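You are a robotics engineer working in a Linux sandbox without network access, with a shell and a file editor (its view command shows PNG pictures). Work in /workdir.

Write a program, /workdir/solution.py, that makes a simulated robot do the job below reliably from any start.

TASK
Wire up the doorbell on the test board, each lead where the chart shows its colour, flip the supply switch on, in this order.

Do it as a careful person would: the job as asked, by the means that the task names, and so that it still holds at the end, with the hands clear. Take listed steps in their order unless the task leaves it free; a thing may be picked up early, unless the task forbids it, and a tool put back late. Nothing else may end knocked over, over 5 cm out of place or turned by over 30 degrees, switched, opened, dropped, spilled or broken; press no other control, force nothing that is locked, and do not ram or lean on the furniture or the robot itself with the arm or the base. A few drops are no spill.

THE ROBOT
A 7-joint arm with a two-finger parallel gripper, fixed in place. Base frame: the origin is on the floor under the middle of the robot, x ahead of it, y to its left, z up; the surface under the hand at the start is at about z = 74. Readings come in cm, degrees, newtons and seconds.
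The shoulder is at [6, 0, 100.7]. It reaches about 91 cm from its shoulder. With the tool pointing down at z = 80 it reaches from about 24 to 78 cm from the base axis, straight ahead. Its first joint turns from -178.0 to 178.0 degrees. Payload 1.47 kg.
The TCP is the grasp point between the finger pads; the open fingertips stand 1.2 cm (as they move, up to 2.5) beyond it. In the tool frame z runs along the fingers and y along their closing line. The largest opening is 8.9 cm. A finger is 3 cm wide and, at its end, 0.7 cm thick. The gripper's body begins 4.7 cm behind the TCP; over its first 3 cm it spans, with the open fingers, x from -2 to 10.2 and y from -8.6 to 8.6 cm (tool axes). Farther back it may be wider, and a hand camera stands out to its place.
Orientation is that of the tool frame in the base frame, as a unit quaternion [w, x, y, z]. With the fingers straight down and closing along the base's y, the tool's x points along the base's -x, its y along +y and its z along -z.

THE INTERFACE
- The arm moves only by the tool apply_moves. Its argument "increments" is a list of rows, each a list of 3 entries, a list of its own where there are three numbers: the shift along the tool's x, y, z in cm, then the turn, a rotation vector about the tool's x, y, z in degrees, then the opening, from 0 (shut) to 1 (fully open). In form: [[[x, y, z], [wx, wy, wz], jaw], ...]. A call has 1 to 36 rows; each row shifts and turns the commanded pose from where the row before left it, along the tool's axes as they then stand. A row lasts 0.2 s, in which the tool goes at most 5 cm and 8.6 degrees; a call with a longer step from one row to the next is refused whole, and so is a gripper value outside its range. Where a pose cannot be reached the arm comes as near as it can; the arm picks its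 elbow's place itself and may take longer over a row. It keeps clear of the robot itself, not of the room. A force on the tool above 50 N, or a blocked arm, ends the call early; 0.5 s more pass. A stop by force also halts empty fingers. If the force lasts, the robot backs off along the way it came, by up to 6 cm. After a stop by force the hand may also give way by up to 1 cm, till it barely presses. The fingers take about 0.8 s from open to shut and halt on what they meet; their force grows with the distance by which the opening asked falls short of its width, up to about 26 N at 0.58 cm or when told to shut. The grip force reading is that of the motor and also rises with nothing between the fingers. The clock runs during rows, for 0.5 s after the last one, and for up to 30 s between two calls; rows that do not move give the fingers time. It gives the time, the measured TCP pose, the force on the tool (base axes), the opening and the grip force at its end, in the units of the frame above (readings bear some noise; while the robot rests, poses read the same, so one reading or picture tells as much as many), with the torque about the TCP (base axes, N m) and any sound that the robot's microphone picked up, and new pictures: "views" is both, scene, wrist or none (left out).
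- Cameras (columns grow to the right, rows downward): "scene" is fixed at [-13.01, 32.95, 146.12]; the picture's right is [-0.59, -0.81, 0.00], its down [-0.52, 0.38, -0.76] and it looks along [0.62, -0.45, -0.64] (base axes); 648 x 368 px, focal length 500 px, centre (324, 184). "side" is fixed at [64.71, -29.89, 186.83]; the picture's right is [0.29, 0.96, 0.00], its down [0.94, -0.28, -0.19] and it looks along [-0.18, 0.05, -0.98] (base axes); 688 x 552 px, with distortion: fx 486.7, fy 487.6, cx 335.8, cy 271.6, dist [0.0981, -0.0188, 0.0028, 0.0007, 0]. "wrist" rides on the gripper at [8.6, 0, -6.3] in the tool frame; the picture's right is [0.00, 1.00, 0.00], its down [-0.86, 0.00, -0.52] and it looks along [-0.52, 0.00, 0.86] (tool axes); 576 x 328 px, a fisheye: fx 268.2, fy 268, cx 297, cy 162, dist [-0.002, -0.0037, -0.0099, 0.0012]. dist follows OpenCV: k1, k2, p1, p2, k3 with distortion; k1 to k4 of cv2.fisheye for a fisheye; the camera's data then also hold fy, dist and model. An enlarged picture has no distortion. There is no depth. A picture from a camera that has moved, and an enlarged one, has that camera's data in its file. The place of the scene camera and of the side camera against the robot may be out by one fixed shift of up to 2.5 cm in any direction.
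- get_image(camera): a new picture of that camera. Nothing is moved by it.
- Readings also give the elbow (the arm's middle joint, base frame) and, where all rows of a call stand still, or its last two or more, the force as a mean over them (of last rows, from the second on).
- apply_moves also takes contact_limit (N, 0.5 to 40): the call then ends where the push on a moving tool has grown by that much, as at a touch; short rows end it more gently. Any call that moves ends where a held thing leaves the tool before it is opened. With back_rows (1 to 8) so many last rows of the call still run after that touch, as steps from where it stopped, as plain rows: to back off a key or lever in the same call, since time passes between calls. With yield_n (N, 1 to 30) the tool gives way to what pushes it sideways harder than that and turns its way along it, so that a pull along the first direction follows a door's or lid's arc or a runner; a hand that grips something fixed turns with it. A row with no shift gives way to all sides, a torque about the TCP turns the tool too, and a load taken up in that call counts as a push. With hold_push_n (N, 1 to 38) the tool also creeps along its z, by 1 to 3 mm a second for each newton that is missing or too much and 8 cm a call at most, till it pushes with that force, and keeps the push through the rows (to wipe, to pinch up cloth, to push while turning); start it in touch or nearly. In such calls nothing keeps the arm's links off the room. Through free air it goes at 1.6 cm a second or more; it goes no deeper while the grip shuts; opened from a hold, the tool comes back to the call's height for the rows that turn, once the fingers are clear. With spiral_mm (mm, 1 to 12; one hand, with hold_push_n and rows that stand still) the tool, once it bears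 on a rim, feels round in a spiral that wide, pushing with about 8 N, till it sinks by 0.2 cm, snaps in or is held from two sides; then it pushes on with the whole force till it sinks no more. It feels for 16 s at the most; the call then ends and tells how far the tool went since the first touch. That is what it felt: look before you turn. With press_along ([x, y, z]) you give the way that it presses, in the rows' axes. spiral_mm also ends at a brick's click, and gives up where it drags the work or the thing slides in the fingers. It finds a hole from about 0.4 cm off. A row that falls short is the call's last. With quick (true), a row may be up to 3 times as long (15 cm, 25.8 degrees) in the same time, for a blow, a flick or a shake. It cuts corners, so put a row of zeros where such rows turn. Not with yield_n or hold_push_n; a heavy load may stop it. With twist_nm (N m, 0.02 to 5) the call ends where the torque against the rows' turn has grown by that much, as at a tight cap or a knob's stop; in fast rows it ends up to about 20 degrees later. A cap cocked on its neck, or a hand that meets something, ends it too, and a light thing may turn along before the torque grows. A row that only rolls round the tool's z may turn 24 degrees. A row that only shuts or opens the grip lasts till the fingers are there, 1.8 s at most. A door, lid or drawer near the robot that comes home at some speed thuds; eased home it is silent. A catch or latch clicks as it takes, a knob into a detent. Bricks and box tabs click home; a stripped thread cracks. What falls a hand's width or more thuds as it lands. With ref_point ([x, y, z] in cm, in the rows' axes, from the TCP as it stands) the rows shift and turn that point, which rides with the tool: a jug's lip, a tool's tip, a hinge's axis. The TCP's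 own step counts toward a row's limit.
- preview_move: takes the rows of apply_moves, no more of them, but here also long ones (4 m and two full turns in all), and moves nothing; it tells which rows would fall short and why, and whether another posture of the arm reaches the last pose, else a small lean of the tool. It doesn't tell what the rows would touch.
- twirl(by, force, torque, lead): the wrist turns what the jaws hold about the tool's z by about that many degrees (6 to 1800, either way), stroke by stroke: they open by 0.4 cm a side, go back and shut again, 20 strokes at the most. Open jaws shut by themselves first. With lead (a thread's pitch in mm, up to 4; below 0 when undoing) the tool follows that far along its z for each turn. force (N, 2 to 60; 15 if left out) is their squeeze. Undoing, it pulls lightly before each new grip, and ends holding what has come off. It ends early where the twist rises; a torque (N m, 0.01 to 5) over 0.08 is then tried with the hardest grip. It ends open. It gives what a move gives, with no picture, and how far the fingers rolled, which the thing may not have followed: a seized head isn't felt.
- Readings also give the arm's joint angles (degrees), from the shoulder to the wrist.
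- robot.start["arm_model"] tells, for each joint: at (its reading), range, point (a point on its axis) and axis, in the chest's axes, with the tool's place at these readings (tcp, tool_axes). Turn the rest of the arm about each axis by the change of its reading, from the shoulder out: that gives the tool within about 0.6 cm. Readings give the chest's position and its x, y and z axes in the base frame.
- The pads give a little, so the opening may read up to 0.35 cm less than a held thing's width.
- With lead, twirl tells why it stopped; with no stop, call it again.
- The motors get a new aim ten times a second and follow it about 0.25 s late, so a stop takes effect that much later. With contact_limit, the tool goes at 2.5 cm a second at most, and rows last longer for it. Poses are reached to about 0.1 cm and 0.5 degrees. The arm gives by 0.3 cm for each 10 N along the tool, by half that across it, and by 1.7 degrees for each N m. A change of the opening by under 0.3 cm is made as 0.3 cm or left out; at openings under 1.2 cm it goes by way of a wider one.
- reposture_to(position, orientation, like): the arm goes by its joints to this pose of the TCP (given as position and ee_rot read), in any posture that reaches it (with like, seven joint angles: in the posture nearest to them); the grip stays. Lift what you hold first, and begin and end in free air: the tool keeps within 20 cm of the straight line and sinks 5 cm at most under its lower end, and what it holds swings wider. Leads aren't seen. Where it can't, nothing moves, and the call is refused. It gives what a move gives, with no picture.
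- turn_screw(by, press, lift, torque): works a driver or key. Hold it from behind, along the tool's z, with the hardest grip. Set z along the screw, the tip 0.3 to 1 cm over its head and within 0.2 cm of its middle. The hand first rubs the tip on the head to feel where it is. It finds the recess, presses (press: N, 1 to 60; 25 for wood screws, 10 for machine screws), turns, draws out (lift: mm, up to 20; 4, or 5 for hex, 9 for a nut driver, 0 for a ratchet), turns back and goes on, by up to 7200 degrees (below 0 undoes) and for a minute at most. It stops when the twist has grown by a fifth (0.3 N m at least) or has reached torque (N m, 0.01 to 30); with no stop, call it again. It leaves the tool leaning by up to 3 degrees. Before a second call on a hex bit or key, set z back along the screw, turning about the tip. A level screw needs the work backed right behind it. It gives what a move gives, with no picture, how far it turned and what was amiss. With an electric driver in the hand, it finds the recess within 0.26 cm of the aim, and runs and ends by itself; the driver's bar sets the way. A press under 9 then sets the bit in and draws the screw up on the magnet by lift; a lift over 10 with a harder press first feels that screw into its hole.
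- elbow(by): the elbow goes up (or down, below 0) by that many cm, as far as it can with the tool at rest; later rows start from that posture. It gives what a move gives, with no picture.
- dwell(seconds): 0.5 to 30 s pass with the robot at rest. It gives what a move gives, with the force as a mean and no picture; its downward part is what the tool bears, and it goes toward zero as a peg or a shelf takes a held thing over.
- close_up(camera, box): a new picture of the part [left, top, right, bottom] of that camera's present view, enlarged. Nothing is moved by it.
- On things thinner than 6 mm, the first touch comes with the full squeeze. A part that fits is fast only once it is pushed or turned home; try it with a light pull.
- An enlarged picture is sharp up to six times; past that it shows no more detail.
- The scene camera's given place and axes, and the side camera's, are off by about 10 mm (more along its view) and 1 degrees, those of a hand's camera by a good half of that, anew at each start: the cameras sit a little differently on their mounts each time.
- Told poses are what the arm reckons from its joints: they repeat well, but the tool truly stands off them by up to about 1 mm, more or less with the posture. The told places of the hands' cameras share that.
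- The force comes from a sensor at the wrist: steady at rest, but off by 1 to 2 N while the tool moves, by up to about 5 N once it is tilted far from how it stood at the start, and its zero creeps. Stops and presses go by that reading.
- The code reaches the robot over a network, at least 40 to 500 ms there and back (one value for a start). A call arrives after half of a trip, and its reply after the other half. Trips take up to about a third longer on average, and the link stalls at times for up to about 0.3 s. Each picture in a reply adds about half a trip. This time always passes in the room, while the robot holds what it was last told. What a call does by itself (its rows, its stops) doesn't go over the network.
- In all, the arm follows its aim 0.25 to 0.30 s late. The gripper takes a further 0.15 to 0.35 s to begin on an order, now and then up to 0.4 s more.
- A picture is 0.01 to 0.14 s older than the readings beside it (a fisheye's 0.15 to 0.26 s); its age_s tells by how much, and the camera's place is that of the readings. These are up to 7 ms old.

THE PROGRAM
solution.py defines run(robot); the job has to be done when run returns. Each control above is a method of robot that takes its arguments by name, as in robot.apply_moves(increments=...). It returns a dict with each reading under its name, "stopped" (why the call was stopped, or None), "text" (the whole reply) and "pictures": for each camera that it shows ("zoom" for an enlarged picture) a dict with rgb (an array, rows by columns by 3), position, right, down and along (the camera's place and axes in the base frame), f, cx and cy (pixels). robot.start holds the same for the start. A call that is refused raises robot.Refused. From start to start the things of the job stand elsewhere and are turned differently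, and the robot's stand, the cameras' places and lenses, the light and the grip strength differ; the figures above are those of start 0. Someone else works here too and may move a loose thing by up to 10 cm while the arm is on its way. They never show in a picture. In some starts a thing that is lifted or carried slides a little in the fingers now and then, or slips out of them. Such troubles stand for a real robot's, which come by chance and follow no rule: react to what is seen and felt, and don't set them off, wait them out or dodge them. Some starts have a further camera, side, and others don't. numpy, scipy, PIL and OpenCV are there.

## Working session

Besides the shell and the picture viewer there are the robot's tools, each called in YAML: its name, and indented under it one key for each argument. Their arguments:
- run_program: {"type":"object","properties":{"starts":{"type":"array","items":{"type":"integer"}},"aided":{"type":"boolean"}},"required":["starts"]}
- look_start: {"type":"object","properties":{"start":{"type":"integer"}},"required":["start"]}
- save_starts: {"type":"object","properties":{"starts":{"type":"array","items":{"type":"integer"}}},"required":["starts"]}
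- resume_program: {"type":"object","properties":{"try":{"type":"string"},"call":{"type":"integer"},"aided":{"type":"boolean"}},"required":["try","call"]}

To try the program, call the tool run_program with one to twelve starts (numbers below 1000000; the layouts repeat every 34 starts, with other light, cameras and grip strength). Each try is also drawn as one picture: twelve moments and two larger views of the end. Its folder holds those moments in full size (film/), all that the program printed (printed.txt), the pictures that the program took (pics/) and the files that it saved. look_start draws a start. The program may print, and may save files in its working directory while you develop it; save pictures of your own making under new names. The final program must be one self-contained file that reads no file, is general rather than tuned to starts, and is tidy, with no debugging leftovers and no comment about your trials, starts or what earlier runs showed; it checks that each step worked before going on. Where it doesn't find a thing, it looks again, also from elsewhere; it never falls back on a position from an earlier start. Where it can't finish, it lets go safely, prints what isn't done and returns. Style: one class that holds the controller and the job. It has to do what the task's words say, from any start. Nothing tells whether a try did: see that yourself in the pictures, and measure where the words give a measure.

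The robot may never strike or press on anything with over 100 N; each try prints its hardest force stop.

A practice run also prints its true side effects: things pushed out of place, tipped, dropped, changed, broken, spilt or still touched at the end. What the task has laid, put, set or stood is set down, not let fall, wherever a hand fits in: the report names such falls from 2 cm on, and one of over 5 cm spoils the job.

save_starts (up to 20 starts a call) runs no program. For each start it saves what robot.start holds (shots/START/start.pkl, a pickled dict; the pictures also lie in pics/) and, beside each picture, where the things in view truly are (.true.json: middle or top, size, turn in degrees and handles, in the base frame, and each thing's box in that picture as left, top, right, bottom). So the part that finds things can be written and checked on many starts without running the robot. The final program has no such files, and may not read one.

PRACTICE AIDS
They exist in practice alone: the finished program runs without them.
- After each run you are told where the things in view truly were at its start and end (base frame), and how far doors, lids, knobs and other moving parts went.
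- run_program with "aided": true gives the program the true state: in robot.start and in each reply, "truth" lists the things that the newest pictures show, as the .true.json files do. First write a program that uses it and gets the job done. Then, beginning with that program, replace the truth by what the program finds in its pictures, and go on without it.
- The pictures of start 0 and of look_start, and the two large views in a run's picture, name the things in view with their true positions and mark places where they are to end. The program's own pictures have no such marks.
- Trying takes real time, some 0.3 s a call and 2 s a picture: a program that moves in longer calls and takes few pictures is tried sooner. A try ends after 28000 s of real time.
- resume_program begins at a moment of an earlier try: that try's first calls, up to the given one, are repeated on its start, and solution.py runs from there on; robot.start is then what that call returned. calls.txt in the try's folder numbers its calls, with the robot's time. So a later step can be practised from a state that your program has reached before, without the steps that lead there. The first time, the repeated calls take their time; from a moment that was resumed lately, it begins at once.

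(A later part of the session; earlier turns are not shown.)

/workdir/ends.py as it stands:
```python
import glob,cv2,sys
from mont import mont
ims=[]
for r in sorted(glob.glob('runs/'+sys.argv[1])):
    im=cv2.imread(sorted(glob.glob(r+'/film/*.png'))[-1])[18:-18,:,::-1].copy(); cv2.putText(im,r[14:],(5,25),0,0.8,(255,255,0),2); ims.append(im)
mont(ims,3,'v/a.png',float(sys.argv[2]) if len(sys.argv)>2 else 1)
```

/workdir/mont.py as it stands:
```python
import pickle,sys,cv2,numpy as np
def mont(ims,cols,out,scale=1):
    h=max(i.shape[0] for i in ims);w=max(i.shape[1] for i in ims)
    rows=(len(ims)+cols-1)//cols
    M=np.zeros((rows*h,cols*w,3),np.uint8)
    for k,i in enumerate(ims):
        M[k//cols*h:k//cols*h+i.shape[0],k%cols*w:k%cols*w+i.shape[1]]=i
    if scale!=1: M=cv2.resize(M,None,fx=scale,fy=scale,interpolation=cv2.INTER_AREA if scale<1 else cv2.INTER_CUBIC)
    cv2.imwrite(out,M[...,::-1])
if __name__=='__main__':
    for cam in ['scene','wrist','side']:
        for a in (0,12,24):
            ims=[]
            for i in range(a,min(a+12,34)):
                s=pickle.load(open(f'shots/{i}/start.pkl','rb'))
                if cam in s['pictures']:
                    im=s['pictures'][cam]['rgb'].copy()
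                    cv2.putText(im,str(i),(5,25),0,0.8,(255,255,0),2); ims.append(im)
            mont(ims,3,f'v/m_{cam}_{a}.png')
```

View /workdir/v/a.png

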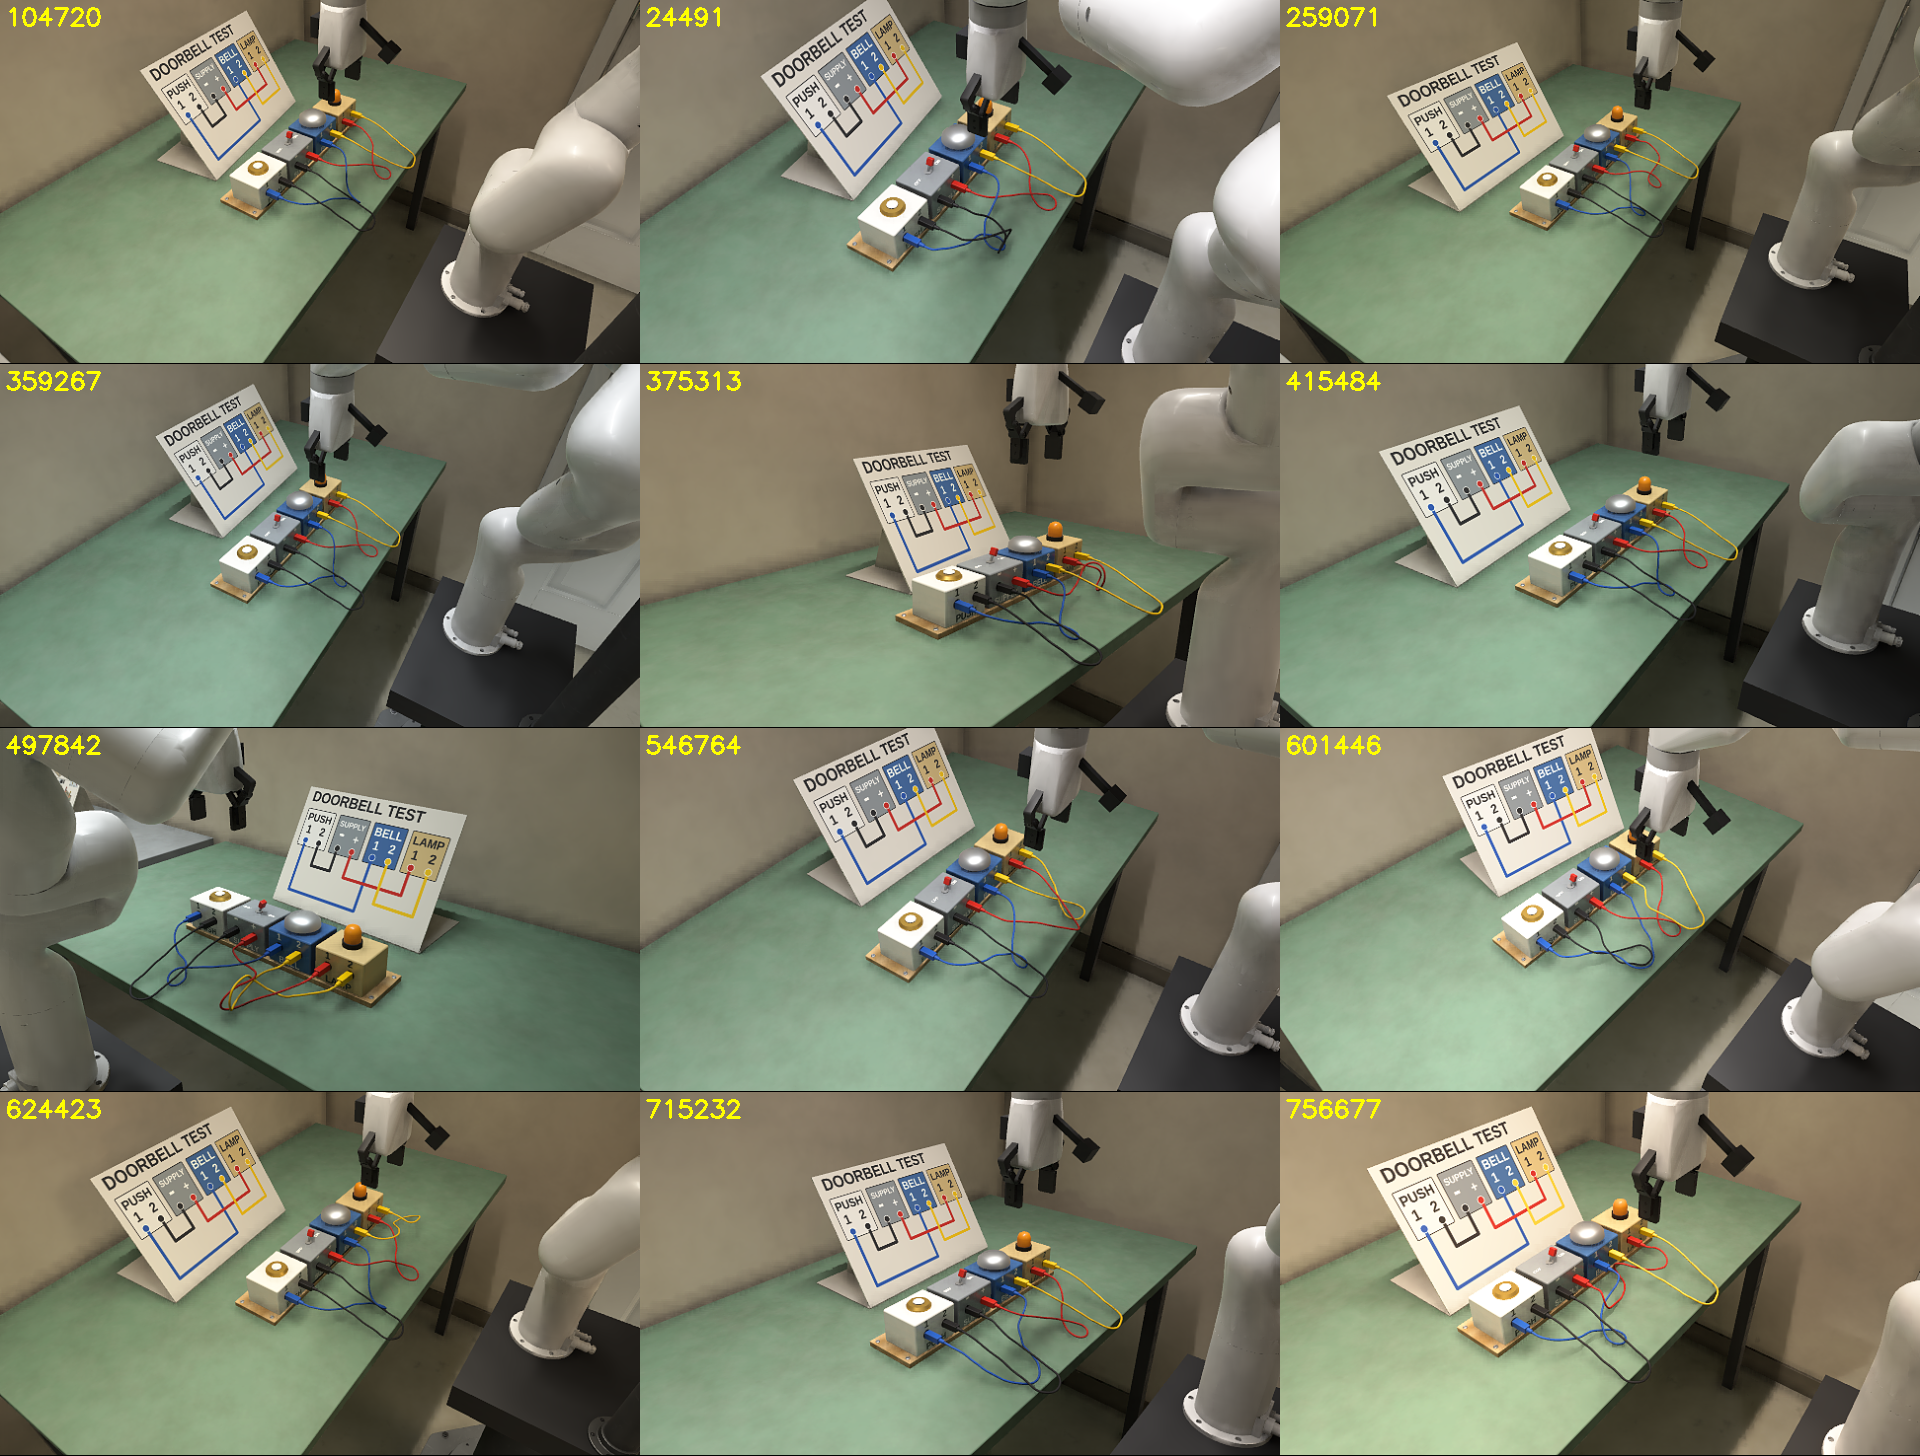

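run_program:
  starts: [644842,157446,425403,871105,855214,312122,623406,83273,798999,264652,337216,952039]

```text
start 644842: the program ran to its end; ended at 925 s after 425 calls; force stops 0; side effects: none; picture: runs/045_start644842/film.png
truly, at the start (base frame, cm): patch lead middle [51.3, 49.9, 74.3]; banana plug middle [64.7, 51.7, 74.6], turned -95.0 degrees; banana plug middle [64.1, 45.5, 74.6], turned -95.0 degrees; patch lead middle [53.6, 40.3, 74.3]; banana plug middle [67.1, 38.7, 74.6], turned -110.0 degrees; banana plug middle [65.0, 32.9, 74.6], turned -110.0 degrees; patch lead middle [54.7, -26.8, 74.4]; banana plug middle [68.4, -24.6, 74.6], turned -92.0 degrees; banana plug middle [67.3, -29.8, 74.6], turned -90.0 degrees; patch lead middle [57.3, -36.0, 74.4]; banana plug middle [70.3, -38.9, 74.6], turned -113.0 degrees; banana plug middle [67.9, -44.7, 74.6], turned -116.0 degrees; supply switch middle [61.7, 10.7, 84.0], turned to -26.0 degrees (shut -26.0, open 26.0)
truly, at the end (base frame, cm): patch lead middle [43.5, 16.2, 76.3]; banana plug middle [56.3, 18.7, 79.0], turned -90.0 degrees; banana plug middle [56.3, 12.1, 79.0], turned -90.0 degrees; patch lead middle [46.9, 12.2, 76.4]; banana plug middle [56.3, 0.7, 79.0], turned -90.0 degrees; banana plug middle [56.3, 23.5, 79.0], turned -90.0 degrees; patch lead middle [47.1, -1.0, 77.0]; banana plug middle [56.3, -10.7, 79.0], turned -90.0 degrees; banana plug middle [56.3, 7.3, 79.0], turned -90.0 degrees; patch lead middle [48.6, -4.3, 76.7]; banana plug middle [56.3, -15.5, 79.0], turned -90.0 degrees; banana plug middle [56.3, -4.1, 79.0], turned -90.0 degrees; supply switch middle [61.7, 8.7, 84.0], turned to 25.9 degrees (shut -26.0, open 26.0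)
truly, parts that move: supply switch turns from -26 (shut) to 26 (open) degrees: -26 at the start, -26 to 25.9 on the way, 25.9 at the end
The doorbell is wired as charted and the supply is on.

start 157446: the program ran to its end; ended at 897 s after 511 calls; force stops 0; side effects: none; picture: runs/045_start157446/film.png
truly, at the start (base frame, cm): patch lead middle [45.8, 34.3, 74.3]; banana plug middle [54.7, 44.6, 74.6], turned -54.0 degrees; banana plug middle [58.3, 39.6, 74.6], turned -54.0 degrees; patch lead middle [66.0, 20.5, 78.2]; banana plug middle [77.4, 23.0, 74.6], turned -91.0 degrees; banana plug middle [77.3, 16.8, 74.6], turned -91.0 degrees; patch lead middle [51.6, -30.5, 74.3]; banana plug middle [64.9, -28.1, 74.6], turned -93.0 degrees; banana plug middle [64.6, -34.3, 74.6], turned -93.0 degrees; patch lead middle [51.2, -50.9, 74.3]; banana plug middle [61.0, -41.6, 74.6], turned -60.0 degrees; banana plug middle [64.1, -46.9, 74.6], turned -60.0 degrees; supply switch middle [61.7, 5.7, 84.0], turned to -26.0 degrees (shut -26.0, open 26.0)
truly, at the end (base frame, cm): patch lead middle [43.5, 10.9, 76.3]; banana plug middle [56.3, 13.7, 79.0], turned -90.0 degrees; banana plug middle [56.3, 7.1, 79.0], turned -90.0 degrees; patch lead middle [47.3, 7.2, 77.8]; banana plug middle [56.3, -4.3, 79.0], turned -90.0 degrees; banana plug middle [56.3, 18.5, 79.0], turned -90.0 degrees; patch lead middle [45.9, -6.4, 76.6]; banana plug middle [56.3, -15.7, 79.0], turned -90.0 degrees; banana plug middle [56.3, 2.3, 79.0], turned -90.0 degrees; patch lead middle [43.6, -14.9, 76.4]; banana plug middle [56.3, -9.1, 79.0], turned -90.0 degrees; banana plug middle [56.3, -20.5, 79.0], turned -90.0 degrees; supply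 switch middle [61.7, 3.7, 84.0], turned to 25.9 degrees (shut -26.0, open 26.0)
truly, parts that move: supply switch turns from -26 (shut) to 26 (open) degrees: -26 at the start, -26 to 25.9 on the way, 25.9 at the end
The doorbell is wired as charted and the supply is on.

start 425403: the program ran to its end; ended at 807 s after 414 calls; force stops 0; side effects: none; picture: runs/045_start425403/film.png
truly, at the start (base frame, cm): patch lead middle [57.1, 42.1, 74.3]; banana plug middle [70.3, 39.0, 74.6], turned -117.0 degrees; banana plug middle [67.5, 33.4, 74.6], turned -117.0 degrees; patch lead middle [33.7, 36.8, 74.3]; banana plug middle [46.6, 32.6, 74.6], turned -121.0 degrees; banana plug middle [43.4, 27.3, 74.6], turned -121.0 degrees; patch lead middle [36.4, -35.4, 74.3]; banana plug middle [48.5, -29.2, 74.6], turned -76.0 degrees; banana plug middle [49.9, -35.3, 74.6], turned -76.0 degrees; patch lead middle [49.6, -43.6, 74.3]; banana plug middle [62.9, -41.1, 74.6], turned -93.0 degrees; banana plug middle [62.7, -47.3, 74.6], turned -93.0 degrees; supply switch middle [51.8, 5.7, 84.0], turned to -26.0 degrees (shut -26.0, open 26.0)
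truly, at the end (base frame, cm): patch lead middle [33.5, 10.8, 76.3]; banana plug middle [46.3, 13.7, 79.0], turned -90.0 degrees; banana plug middle [46.3, 7.1, 79.0], turned -90.0 degrees; patch lead middle [36.6, 7.1, 77.1]; banana plug middle [46.3, -4.3, 79.0], turned -90.0 degrees; banana plug middle [46.3, 18.5, 79.0], turned -90.0 degrees; patch lead middle [35.8, -6.5, 76.6]; banana plug middle [46.3, -15.7, 79.0], turned -90.0 degrees; banana plug middle [46.3, 2.3, 79.0], turned -90.0 degrees; patch lead middle [33.6, -15.1, 76.4]; banana plug middle [46.3, -9.1, 79.0], turned -90.0 degrees; banana plug middle [46.3, -20.5, 79.0], turned -90.0 degrees; supply switch middle [51.8, 3.7, 84.0], turned to 25.9 degrees (shut -26.0, open 26.0)
truly, parts that move: supply switch turns from -26 (shut) to 26 (open) degrees: -26 at the start, -26 to 25.9 on the way, 25.9 at the end
The doorbell is wired as charted and the supply is on.

start 871105: the program ran to its end; ended at 805 s after 426 calls; force stops 0; side effects: none; picture: runs/045_start871105/film.png
truly, at the start (base frame, cm): patch lead middle [48.1, 42.8, 74.3]; banana plug middle [61.7, 42.8, 74.6], turned -103.0 degrees; banana plug middle [60.3, 36.8, 74.6], turned -103.0 degrees; patch lead middle [55.5, 31.0, 74.3]; banana plug middle [68.9, 29.0, 74.6], turned -112.0 degrees; banana plug middle [66.6, 23.3, 74.6], turned -112.0 degrees; patch lead middle [63.1, -32.2, 74.3]; banana plug middle [75.4, -27.6, 74.6], turned -124.0 degrees; banana plug middle [71.9, -32.8, 74.7], turned -124.0 degrees; patch lead middle [66.8, -43.9, 74.3]; banana plug middle [79.4, -38.8, 74.6], turned -81.0 degrees; banana plug middle [80.4, -44.9, 74.6], turned -81.0 degrees; supply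 switch middle [61.7, 0.7, 84.0], turned to -26.0 degrees (shut -26.0, open 26.0)
truly, at the end (base frame, cm): patch lead middle [43.4, 5.6, 76.3]; banana plug middle [56.3, 8.7, 79.0], turned -90.0 degrees; banana plug middle [56.3, 2.1, 79.0], turned -90.0 degrees; patch lead middle [46.5, 2.1, 77.0]; banana plug middle [56.3, -9.3, 79.0], turned -90.0 degrees; banana plug middle [56.3, 13.5, 79.0], turned -90.0 degrees; patch lead middle [47.3, -12.7, 76.4]; banana plug middle [56.3, -20.7, 79.0], turned -90.0 degrees; banana plug middle [56.3, -2.7, 79.0], turned -90.0 degrees; patch lead middle [43.6, -20.1, 76.4]; banana plug middle [56.3, -14.1, 79.0], turned -90.0 degrees; banana plug middle [56.3, -25.5, 79.0], turned -90.0 degrees; supply switch middle [61.7, -1.3, 84.0], turned to 25.9 degrees (shut -26.0, open 26.0)
truly, parts that move: supply switch turns from -26 (shut) to 26 (open) degrees: -26 at the start, -26 to 25.9 on the way, 25.9 at the end
The doorbell is wired as charted and the supply is on.

start 855214: the program ran to its end; ended at 1073 s after 531 calls; force stops 0; side effects: none; picture: runs/045_start855214/film.png
truly, at the start (base frame, cm): patch lead middle [47.8, 45.9, 74.3]; banana plug middle [61.1, 48.4, 74.6], turned -93.0 degrees; banana plug middle [60.8, 42.2, 74.6], turned -93.0 degrees; patch lead middle [66.5, 26.5, 74.3]; banana plug middle [76.7, 32.8, 74.6], turned -51.0 degrees; banana plug middle [80.5, 27.9, 74.6], turned -51.0 degrees; patch lead middle [56.8, -33.6, 74.3]; banana plug middle [69.6, -29.1, 74.6], turned -76.0 degrees; banana plug middle [69.9, -32.9, 74.6], turned -78.0 degrees; patch lead middle [65.9, -41.5, 74.3]; banana plug middle [79.5, -42.0, 74.6], turned -103.0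 degrees; banana plug middle [77.8, -48.0, 74.6], turned -106.0 degrees; supply switch middle [66.7, 5.7, 84.0], turned to -26.0 degrees (shut -26.0, open 26.0)
truly, at the end (base frame, cm): patch lead middle [48.6, 9.6, 76.1]; banana plug middle [61.3, 13.7, 79.0], turned -90.0 degrees; banana plug middle [61.3, 7.1, 79.0], turned -90.0 degrees; patch lead middle [50.1, 6.7, 76.5]; banana plug middle [61.3, -4.3, 79.0], turned -90.0 degrees; banana plug middle [61.3, 18.5, 79.0], turned 90.0 degrees; patch lead middle [50.7, -6.4, 76.6]; banana plug middle [61.3, -15.7, 79.0], turned -90.0 degrees; banana plug middle [61.3, 2.3, 79.0], turned -90.0 degrees; patch lead middle [48.6, -14.6, 76.4]; banana plug middle [61.3, -9.1, 79.0], turned -90.0 degrees; banana plug middle [61.3, -20.5, 79.0], turned -90.0 degrees; supply switch middle [66.7, 3.7, 84.0], turned to 25.9 degrees (shut -26.0, open 26.0)
truly, parts that move: supply switch turns from -26 (shut) to 26 (open) degrees: -26 at the start, -26 to 25.9 on the way, 25.9 at the end
The doorbell is wired as charted and the supply is on.

start 312122: the program ran to its end; ended at 829 s after 445 calls; force stops 0; side effects: none; picture: runs/045_start312122/film.png
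truly, at the start (base frame, cm): patch lead middle [48.3, 41.6, 74.3]; banana plug middle [61.6, 44.4, 74.6], turned -91.0 degrees; banana plug middle [61.5, 38.2, 74.6], turned -91.0 degrees; patch lead middle [58.4, 33.9, 74.3]; banana plug middle [72.3, 32.9, 74.6], turned -117.0 degrees; banana plug middle [69.5, 27.4, 74.6], turned -117.0 degrees; patch lead middle [64.5, -36.7, 74.4]; banana plug middle [75.2, -29.5, 74.6], turned -75.0 degrees; banana plug middle [78.6, -34.9, 74.6], turned -70.0 degrees; patch lead middle [56.9, -37.8, 74.3]; banana plug middle [70.2, -40.7, 74.7], turned -114.0 degrees; banana plug middle [67.5, -46.3, 74.6], turned -115.0 degrees; supply switch middle [61.8, 5.7, 84.0], turned to -26.0 degrees (shut -26.0, open 26.0)
truly, at the end (base frame, cm): patch lead middle [43.4, 10.3, 76.3]; banana plug middle [56.3, 13.7, 79.0], turned -90.0 degrees; banana plug middle [56.3, 7.1, 79.0], turned -90.0 degrees; patch lead middle [47.1, 7.5, 76.5]; banana plug middle [56.3, -4.3, 79.0], turned -90.0 degrees; banana plug middle [56.3, 18.5, 79.0], turned -90.0 degrees; patch lead middle [46.0, -7.3, 76.4]; banana plug middle [56.3, -15.7, 79.0], turned -90.0 degrees; banana plug middle [56.3, 2.3, 79.0], turned -90.0 degrees; patch lead middle [45.5, -10.2, 76.5]; banana plug middle [56.3, -9.1, 79.0], turned -90.0 degrees; banana plug middle [56.3, -20.5, 79.0], turned -90.0 degrees; supply switch middle [61.8, 3.7, 84.0], turned to 25.9 degrees (shut -26.0, open 26.0)
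truly, parts that move: supply switch turns from -26 (shut) to 26 (open) degrees: -26 at the start, -26 to 25.9 on the way, 25.9 at the end
The doorbell is wired as charted and the supply is on.

start 623406: the program ran to its end; ended at 776 s after 429 calls; force stops 0; side effects: none; picture: runs/045_start623406/film.png
truly, at the start (base frame, cm): patch lead middle [55.2, 26.2, 74.3]; banana plug middle [67.0, 30.2, 74.6], turned -69.0 degrees; banana plug middle [69.2, 24.4, 74.6], turned -69.0 degrees; patch lead middle [36.3, 21.3, 74.3]; banana plug middle [49.8, 23.0, 74.6], turned -96.0 degrees; banana plug middle [49.1, 16.8, 74.6], turned -96.0 degrees; patch lead middle [57.8, -39.6, 74.3]; banana plug middle [69.3, -32.4, 74.6], turned -71.0 degrees; banana plug middle [71.3, -38.3, 74.6], turned -71.0 degrees; patch lead middle [52.3, -56.0, 74.3]; banana plug middle [61.2, -45.8, 74.6], turned -54.0 degrees; banana plug middle [64.8, -50.9, 74.6], turned -55.0 degrees; supply switch middle [51.8, -4.3, 84.0], turned to -26.0 degrees (shut -26.0, open 26.0); wiring chart middle [80.3, -4.4, 87.3], turned -103.0 degrees
truly, at the end (base frame, cm): patch lead middle [34.2, 3.8, 76.3]; banana plug middle [46.3, 3.7, 79.0], turned -90.0 degrees; banana plug middle [46.3, -2.9, 79.0], turned -90.0 degrees; patch lead middle [34.8, -2.2, 77.4]; banana plug middle [46.3, -14.3, 79.0], turned -90.0 degrees; banana plug middle [46.3, 8.5, 79.0], turned 90.0 degrees; patch lead middle [34.9, -18.2, 77.6]; banana plug middle [46.3, -25.7, 79.0], turned -90.0 degrees; banana plug middle [46.3, -7.7, 79.0], turned -90.0 degrees; patch lead middle [33.6, -24.4, 76.3]; banana plug middle [46.3, -19.1, 79.0], turned -90.0 degrees; banana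 plug middle [46.3, -30.5, 79.0], turned -90.0 degrees; supply switch middle [51.8, -6.3, 84.0], turned to 25.9 degrees (shut -26.0, open 26.0); wiring chart middle [80.3, -4.4, 87.3], turned -103.0 degrees
truly, parts that move: supply switch turns from -26 (shut) to 26 (open) degrees: -26 at the start, -26 to 25.9 on the way, 25.9 at the end
The doorbell is wired as charted and the supply is on.

start 83273: the program ran to its end; ended at 964 s after 484 calls; force stops 0; side effects: none; picture: runs/045_start83273/film.png
truly, at the start (base frame, cm): patch lead middle [70.2, 26.3, 74.3]; banana plug middle [83.7, 27.4, 74.6], turned -99.0 degrees; banana plug middle [82.8, 21.3, 74.6], turned -99.0 degrees; patch lead middle [54.6, 26.8, 74.3]; banana plug middle [68.1, 27.7, 74.7], turned -99.0 degrees; banana plug middle [67.1, 21.6, 74.6], turned -99.0 degrees; patch lead middle [64.2, -32.6, 74.3]; banana plug middle [78.1, -31.4, 74.6], turned -118.0 degrees; banana plug middle [75.2, -36.8, 74.6], turned -118.0 degrees; patch lead middle [59.3, -51.0, 74.3]; banana plug middle [70.3, -43.1, 74.6], turned -68.0 degrees; banana plug middle [72.6, -48.9, 74.6], turned -68.0 degrees; supply switch middle [66.8, 0.7, 84.0], turned to -26.0 degrees (shut -26.0, open 26.0)
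truly, at the end (base frame, cm): patch lead middle [54.7, 4.3, 76.9]; banana plug middle [61.3, 2.1, 79.0], turned -90.0 degrees; banana plug middle [61.3, 8.7, 79.0], turned -90.0 degrees; patch lead middle [53.3, 2.1, 76.7]; banana plug middle [61.3, -9.3, 79.0], turned -90.0 degrees; banana plug middle [61.3, 13.5, 79.0], turned -90.0 degrees; patch lead middle [57.1, -12.3, 76.7]; banana plug middle [61.3, -20.7, 79.0], turned -90.0 degrees; banana plug middle [61.3, -2.7, 79.0], turned -90.0 degrees; patch lead middle [48.6, -19.8, 76.4]; banana plug middle [61.3, -14.1, 79.0], turned -90.0 degrees; banana plug middle [61.3, -25.5, 79.0], turned -90.0 degrees; supply switch middle [66.8, -1.3, 84.0], turned to 25.9 degrees (shut -26.0, open 26.0)
truly, parts that move: supply switch turns from -26 (shut) to 26 (open) degrees: -26 at the start, -26 to 25.9 on the way, 25.9 at the end
The doorbell is wired as charted and the supply is on.

start 798999: the program ran to its end; ended at 875 s after 429 calls; force stops 0; side effects: none; picture: runs/045_start798999/film.png
truly, at the start (base frame, cm): patch lead middle [49.6, 52.0, 74.3]; banana plug middle [62.8, 48.8, 74.6], turned -117.0 degrees; banana plug middle [60.0, 43.2, 74.6], turned -117.0 degrees; patch lead middle [51.5, 35.0, 74.3]; banana plug middle [65.0, 36.2, 74.6], turned -98.0 degrees; banana plug middle [64.1, 30.1, 74.6], turned -98.0 degrees; patch lead middle [50.2, -28.8, 74.3]; banana plug middle [63.7, -29.8, 74.6], turned -107.0 degrees; banana plug middle [61.8, -35.7, 74.6], turned -107.0 degrees; patch lead middle [56.6, -41.6, 74.3]; banana plug middle [70.1, -42.3, 74.6], turned -106.0 degrees; banana plug middle [68.4, -48.3, 74.6], turned -106.0 degrees; supply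 switch middle [56.7, 5.7, 84.0], turned to -26.0 degrees (shut -26.0, open 26.0)
truly, at the end (base frame, cm): patch lead middle [38.4, 10.3, 76.4]; banana plug middle [51.3, 13.7, 79.0], turned -90.0 degrees; banana plug middle [51.3, 7.1, 79.0], turned -90.0 degrees; patch lead middle [41.7, 7.2, 76.7]; banana plug middle [51.3, -4.3, 79.0], turned -90.0 degrees; banana plug middle [51.3, 18.5, 79.0], turned -90.0 degrees; patch lead middle [39.4, -6.3, 76.2]; banana plug middle [51.3, -15.7, 79.0], turned 90.0 degrees; banana plug middle [51.3, 2.3, 79.0], turned -90.0 degrees; patch lead middle [38.6, -15.1, 76.4]; banana plug middle [51.3, -9.1, 79.0], turned -90.0 degrees; banana plug middle [51.3, -20.5, 79.0], turned -90.0 degrees; supply switch middle [56.7, 3.7, 84.0], turned to 25.9 degrees (shut -26.0, open 26.0); wiring chart middle [79.9, 3.1, 87.3], turned -96.0 degrees
truly, parts that move: supply switch turns from -26 (shut) to 26 (open) degrees: -26 at the start, -26 to 25.9 on the way, 25.9 at the end
The doorbell is wired as charted and the supply is on.

start 264652: the program ran to its end; ended at 972 s after 512 calls; force stops 0; side effects: none; picture: runs/045_start264652/film.png
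truly, at the start (base frame, cm): patch lead middle [62.4, 52.2, 74.3]; banana plug middle [74.7, 46.6, 74.6], turned -128.0 degrees; banana plug middle [70.9, 41.7, 74.6], turned -128.0 degrees; patch lead middle [51.7, 27.8, 74.3]; banana plug middle [64.5, 32.2, 74.6], turned -84.0 degrees; banana plug middle [65.1, 26.1, 74.6], turned -84.0 degrees; patch lead middle [67.9, -30.6, 74.3]; banana plug middle [80.7, -26.3, 74.6], turned -83.0 degrees; banana plug middle [81.3, -32.5, 74.6], turned -82.0 degrees; patch lead middle [63.4, -41.6, 74.3]; banana plug middle [76.3, -39.9, 74.6], turned -95.0 degrees; banana plug middle [76.7, -46.3, 74.6], turned -104.0 degrees; supply switch middle [61.7, 5.7, 84.0], turned to -26.0 degrees (shut -26.0, open 26.0); wiring chart middle [85.4, 8.8, 87.3], turned -98.0 degrees
truly, at the end (base frame, cm): patch lead middle [43.4, 10.4, 76.4]; banana plug middle [56.3, 13.7, 79.0], turned -90.0 degrees; banana plug middle [56.3, 7.1, 79.0], turned -90.0 degrees; patch lead middle [44.9, 6.8, 76.3]; banana plug middle [56.3, -4.3, 79.0], turned -90.0 degrees; banana plug middle [56.3, 18.5, 79.0], turned 90.0 degrees; patch lead middle [46.4, -7.1, 77.0]; banana plug middle [56.3, -15.7, 79.0], turned -90.0 degrees; banana plug middle [56.3, 2.3, 79.0], turned -90.0 degrees; patch lead middle [43.7, -15.4, 76.3]; banana plug middle [56.3, -9.1, 79.0], turned -90.0 degrees; banana plug middle [56.3, -20.5, 79.0], turned -90.0 degrees; supply switch middle [61.7, 3.7, 84.0], turned to 25.9 degrees (shut -26.0, open 26.0)
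truly, parts that move: supply switch turns from -26 (shut) to 26 (open) degrees: -26 at the start, -26 to 25.9 on the way, 25.9 at the end
The doorbell is wired as charted and the supply is on.

start 337216: the program ran to its end; ended at 799 s after 433 calls; force stops 0; side effects: none; picture: runs/045_start337216/film.png
truly, at the start (base frame, cm): patch lead middle [55.2, 48.6, 74.3]; banana plug middle [67.6, 43.1, 74.6], turned -127.0 degrees; banana plug middle [63.9, 38.1, 74.6], turned -127.0 degrees; patch lead middle [50.0, 31.3, 74.3]; banana plug middle [63.5, 31.5, 74.6], turned -102.0 degrees; banana plug middle [62.2, 25.5, 74.6], turned -102.0 degrees; patch lead middle [61.1, -29.0, 74.8]; banana plug middle [74.4, -29.2, 74.6], turned -105.0 degrees; banana plug middle [72.8, -35.2, 74.6], turned -105.0 degrees; patch lead middle [39.9, -41.1, 74.3]; banana plug middle [50.8, -33.1, 74.6], turned -67.0 degrees; banana plug middle [53.2, -38.8, 74.6], turned -67.0 degrees; supply switch middle [56.7, 5.7, 84.0], turned to -26.0 degrees (shut -26.0, open 26.0)
truly, at the end (base frame, cm): patch lead middle [38.4, 10.4, 76.3]; banana plug middle [51.3, 13.7, 79.0], turned -90.0 degrees; banana plug middle [51.3, 7.1, 79.0], turned -90.0 degrees; patch lead middle [41.7, 7.0, 76.9]; banana plug middle [51.3, -4.3, 79.0], turned -90.0 degrees; banana plug middle [51.3, 18.5, 79.0], turned -90.0 degrees; patch lead middle [39.0, -7.1, 76.5]; banana plug middle [51.3, 2.3, 79.0], turned -90.0 degrees; banana plug middle [51.3, -15.7, 79.0], turned -90.0 degrees; patch lead middle [38.6, -14.8, 76.3]; banana plug middle [51.3, -9.1, 79.0], turned -90.0 degrees; banana plug middle [51.3, -20.5, 79.0], turned -90.0 degrees; supply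 switch middle [56.7, 3.7, 84.0], turned to 25.9 degrees (shut -26.0, open 26.0)
truly, parts that move: supply switch turns from -26 (shut) to 26 (open) degrees: -26 at the start, -26 to 25.9 on the way, 25.9 at the end
The doorbell is wired as charted and the supply is on.

start 952039: the program ran to its end; ended at 1024 s after 532 calls; force stops 0; side effects: none; picture: runs/045_start952039/film.png
truly, at the start (base frame, cm): patch lead middle [42.8, 42.7, 74.3]; banana plug middle [56.3, 41.5, 74.6], turned -109.0 degrees; banana plug middle [54.3, 35.6, 74.6], turned -109.0 degrees; patch lead middle [34.6, 20.2, 74.3]; banana plug middle [46.3, 27.1, 74.6], turned -73.0 degrees; banana plug middle [48.2, 21.2, 74.6], turned -73.0 degrees; patch lead middle [58.9, -20.8, 78.9]; banana plug middle [69.6, -21.9, 74.6], turned -104.0 degrees; banana plug middle [68.1, -28.0, 74.6], turned -104.0 degrees; patch lead middle [43.0, -39.7, 74.3]; banana plug middle [55.3, -45.5, 74.6], turned -128.0 degrees; banana plug middle [51.5, -50.4, 74.6], turned -128.0 degrees; supply switch middle [51.8, 0.7, 84.0], turned to -26.0 degrees (shut -26.0, open 26.0)
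truly, at the end (base frame, cm): patch lead middle [33.5, 6.3, 76.4]; banana plug middle [46.3, 8.7, 79.0], turned -90.0 degrees; banana plug middle [46.3, 2.1, 79.0], turned -90.0 degrees; patch lead middle [35.4, 2.6, 77.4]; banana plug middle [46.3, -9.3, 79.0], turned -90.0 degrees; banana plug middle [46.3, 13.5, 79.0], turned 142.0 degrees; patch lead middle [34.6, -9.7, 76.3]; banana plug middle [46.3, -2.7, 79.0], turned -90.0 degrees; banana plug middle [46.3, -20.7, 79.0], turned -90.0 degrees; patch lead middle [38.3, -26.7, 76.3]; banana plug middle [46.3, -14.1, 79.0], turned -90.0 degrees; banana plug middle [46.3, -25.5, 79.0], turned -90.0 degrees; supply switch middle [51.8, -1.3, 84.0], turned to 25.9 degrees (shut -26.0, open 26.0); wiring chart middle [80.8, 6.3, 87.3], turned -79.0 degrees
truly, parts that move: supply switch turns from -26 (shut) to 26 (open) degrees: -26 at the start, -26 to 25.9 on the way, 25.9 at the end
The doorbell is wired as charted and the supply is on.
```

```bash
cd /workdir && python3 ends.py '045*'; ls runs/045_start952039 runs/045_start952039/film; ls runs/045_start952039/pics | tail -12; for d in runs/04[45]_*; do echo $d $(grep -ci 'thud' $d/calls.txt) $(grep -ciE 'slip|left the|leaves' $d/calls.txt) $(wc -l < $d/printed.txt); done; head -5 runs/045_start952039/calls.txt
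```

```text
runs/045_start952039:
calls.txt
film
film.png
pics
printed.txt
solution.py

runs/045_start952039/film:
00_0s.png
01_42s.png
02_89s.png
03_113s.png
04_172s.png
05_243s.png
06_345s.png
07_480s.png
08_671s.png
09_784s.png
10_918s.png
11_1024s.png
544_zoom.json
544_zoom.png
547_zoom.json
547_zoom.png
553_zoom.json
553_zoom.png
573_zoom.json
573_zoom.png
576_zoom.json
576_zoom.png
585_zoom.json
585_zoom.png
runs/044_start104720 0 0 1
runs/044_start24491 0 0 1
runs/044_start259071 0 0 1
runs/044_start359267 0 0 1
runs/044_start375313 0 0 1
runs/044_start415484 0 0 1
runs/044_start497842 0 0 1
runs/044_start546764 0 0 1
runs/044_start601446 0 0 1
runs/044_start624423 0 0 1
runs/044_start715232 0 0 1
runs/044_start756677 0 0 1
runs/045_start157446 0 0 1
runs/045_start264652 0 0 1
runs/045_start312122 0 0 1
runs/045_start337216 0 0 1
runs/045_start425403 0 0 1
runs/045_start623406 0 0 1
runs/045_start644842 0 0 1
runs/045_start798999 0 0 1
runs/045_start83273 0 0 1
runs/045_start855214 0 0 1
runs/045_start871105 0 0 1
runs/045_start952039 0 0 1
1 2.2 s apply_moves
2 3.4 s dwell
3 3.5 s close_up
4 6.7 s apply_moves
5 7.8 s dwell
```

View /workdir/v/a.png

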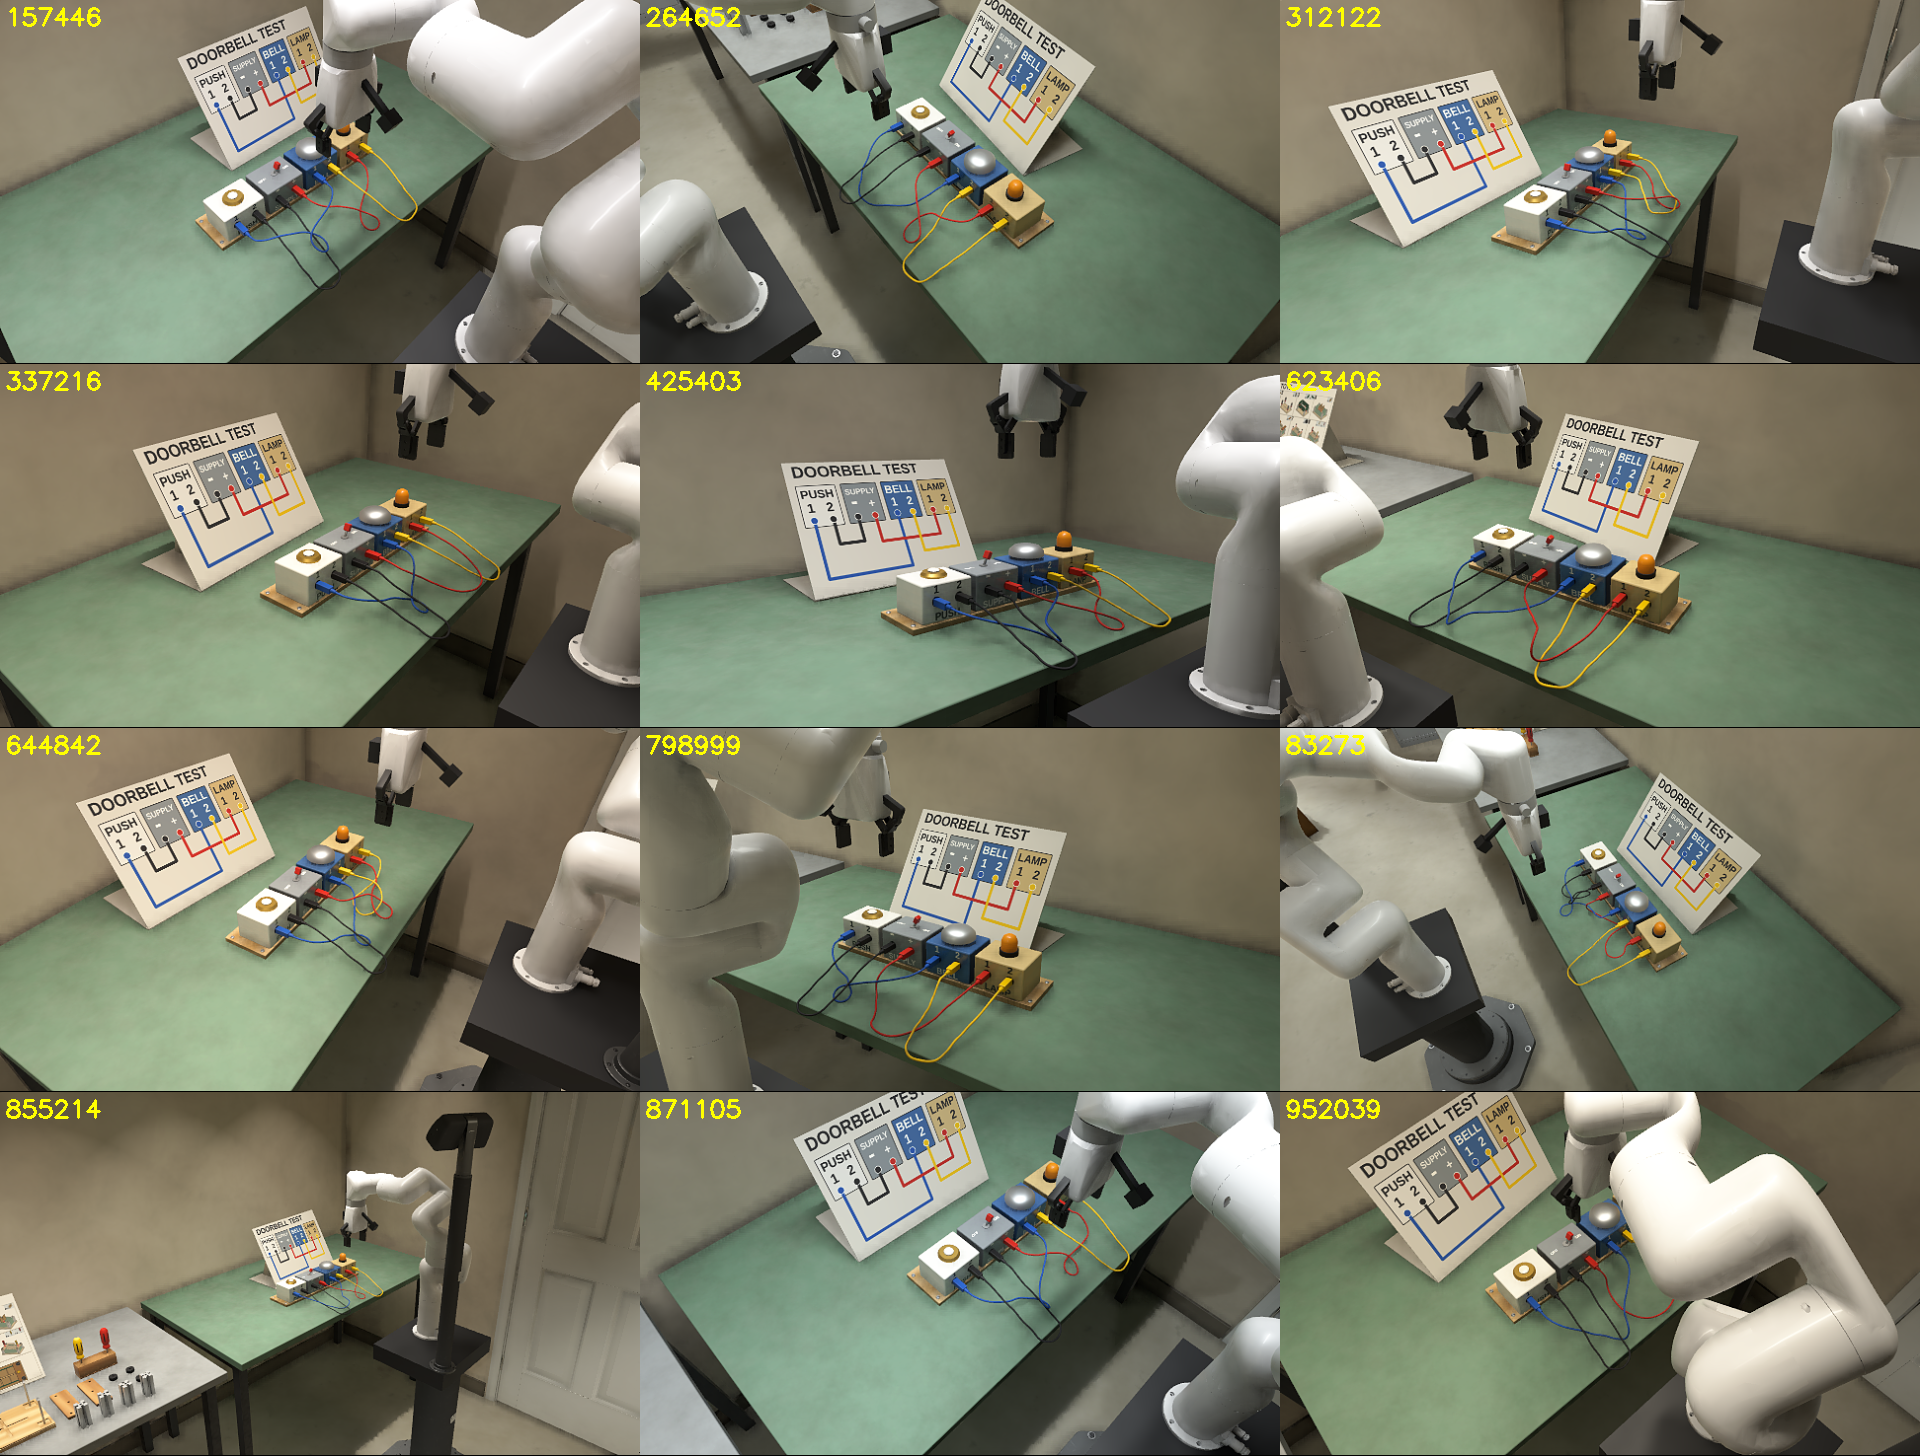

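```bash
cd /workdir && python3 - <<'E'
import glob,cv2,numpy as np
rows=[]
for s in (952039,855214,798999):
    f=sorted(glob.glob(f'runs/045_start{s}/pics/*_zoom.png'))[-7:-2]
    ims=[cv2.resize(cv2.imread(p),(400,260)) for p in f]
    for im,p in zip(ims,f): cv2.putText(im,f'{s} {p[-12:-9]}',(4,18),0,.55,(0,255,255),2)
    rows.append(np.hstack(ims))
cv2.imwrite('v/b.png',np.vstack(rows))
E
cmp final_v6.py solution.py && cmp runs/045_start952039/solution.py solution.py && echo unchanged
```

```text
unchanged
```

View /workdir/v/b.png

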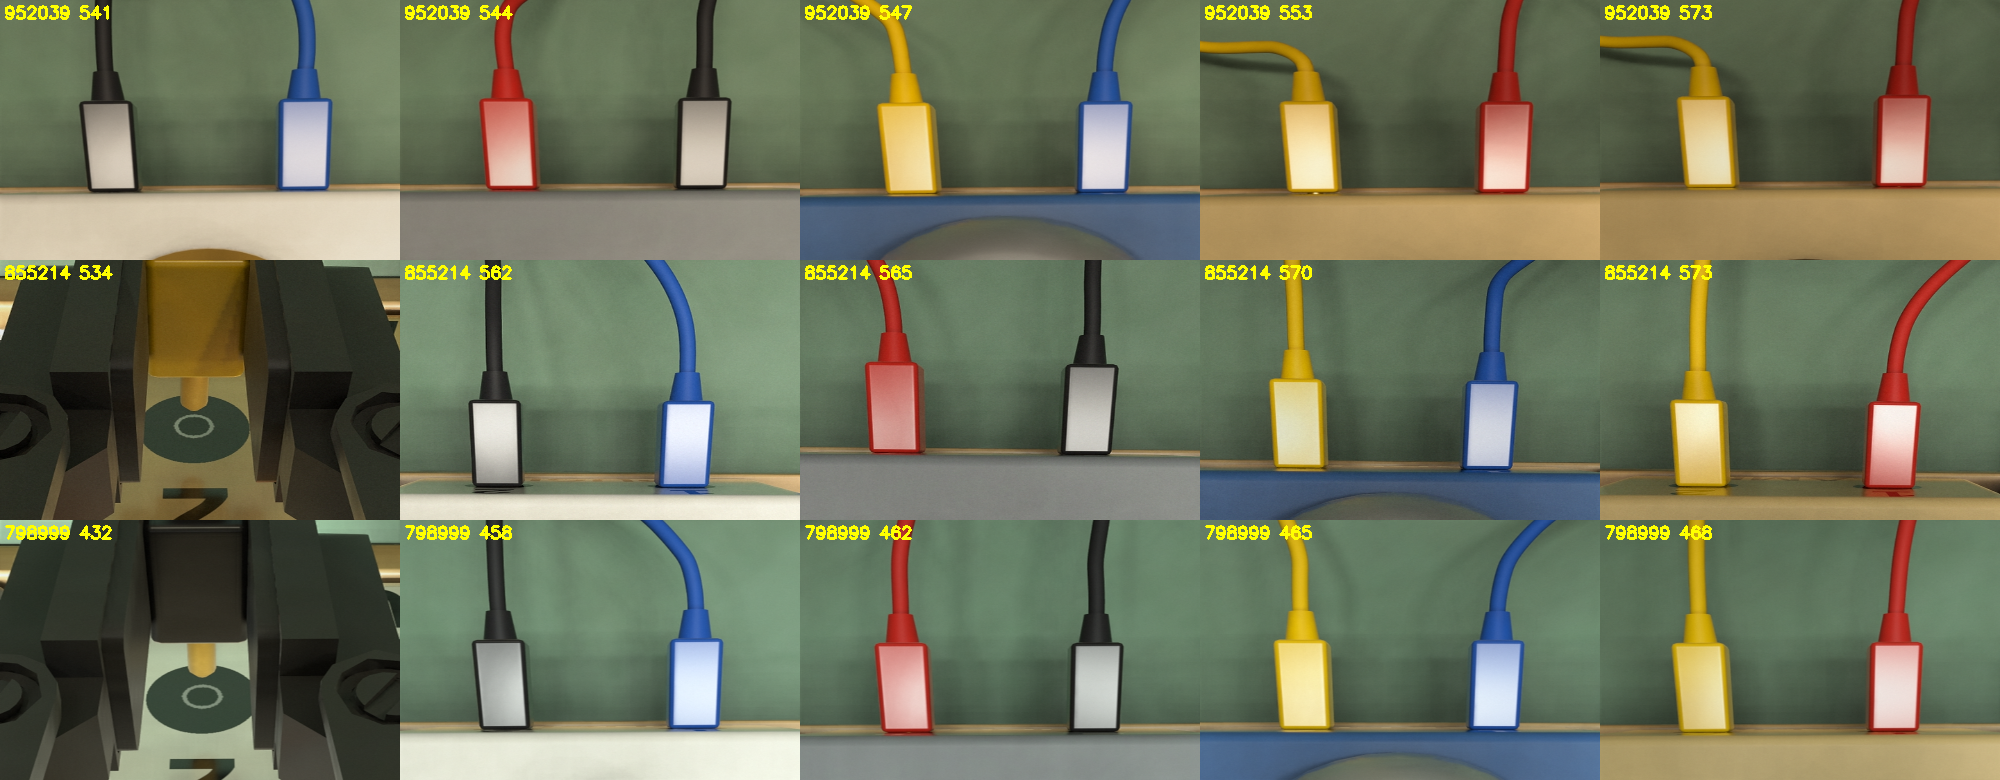

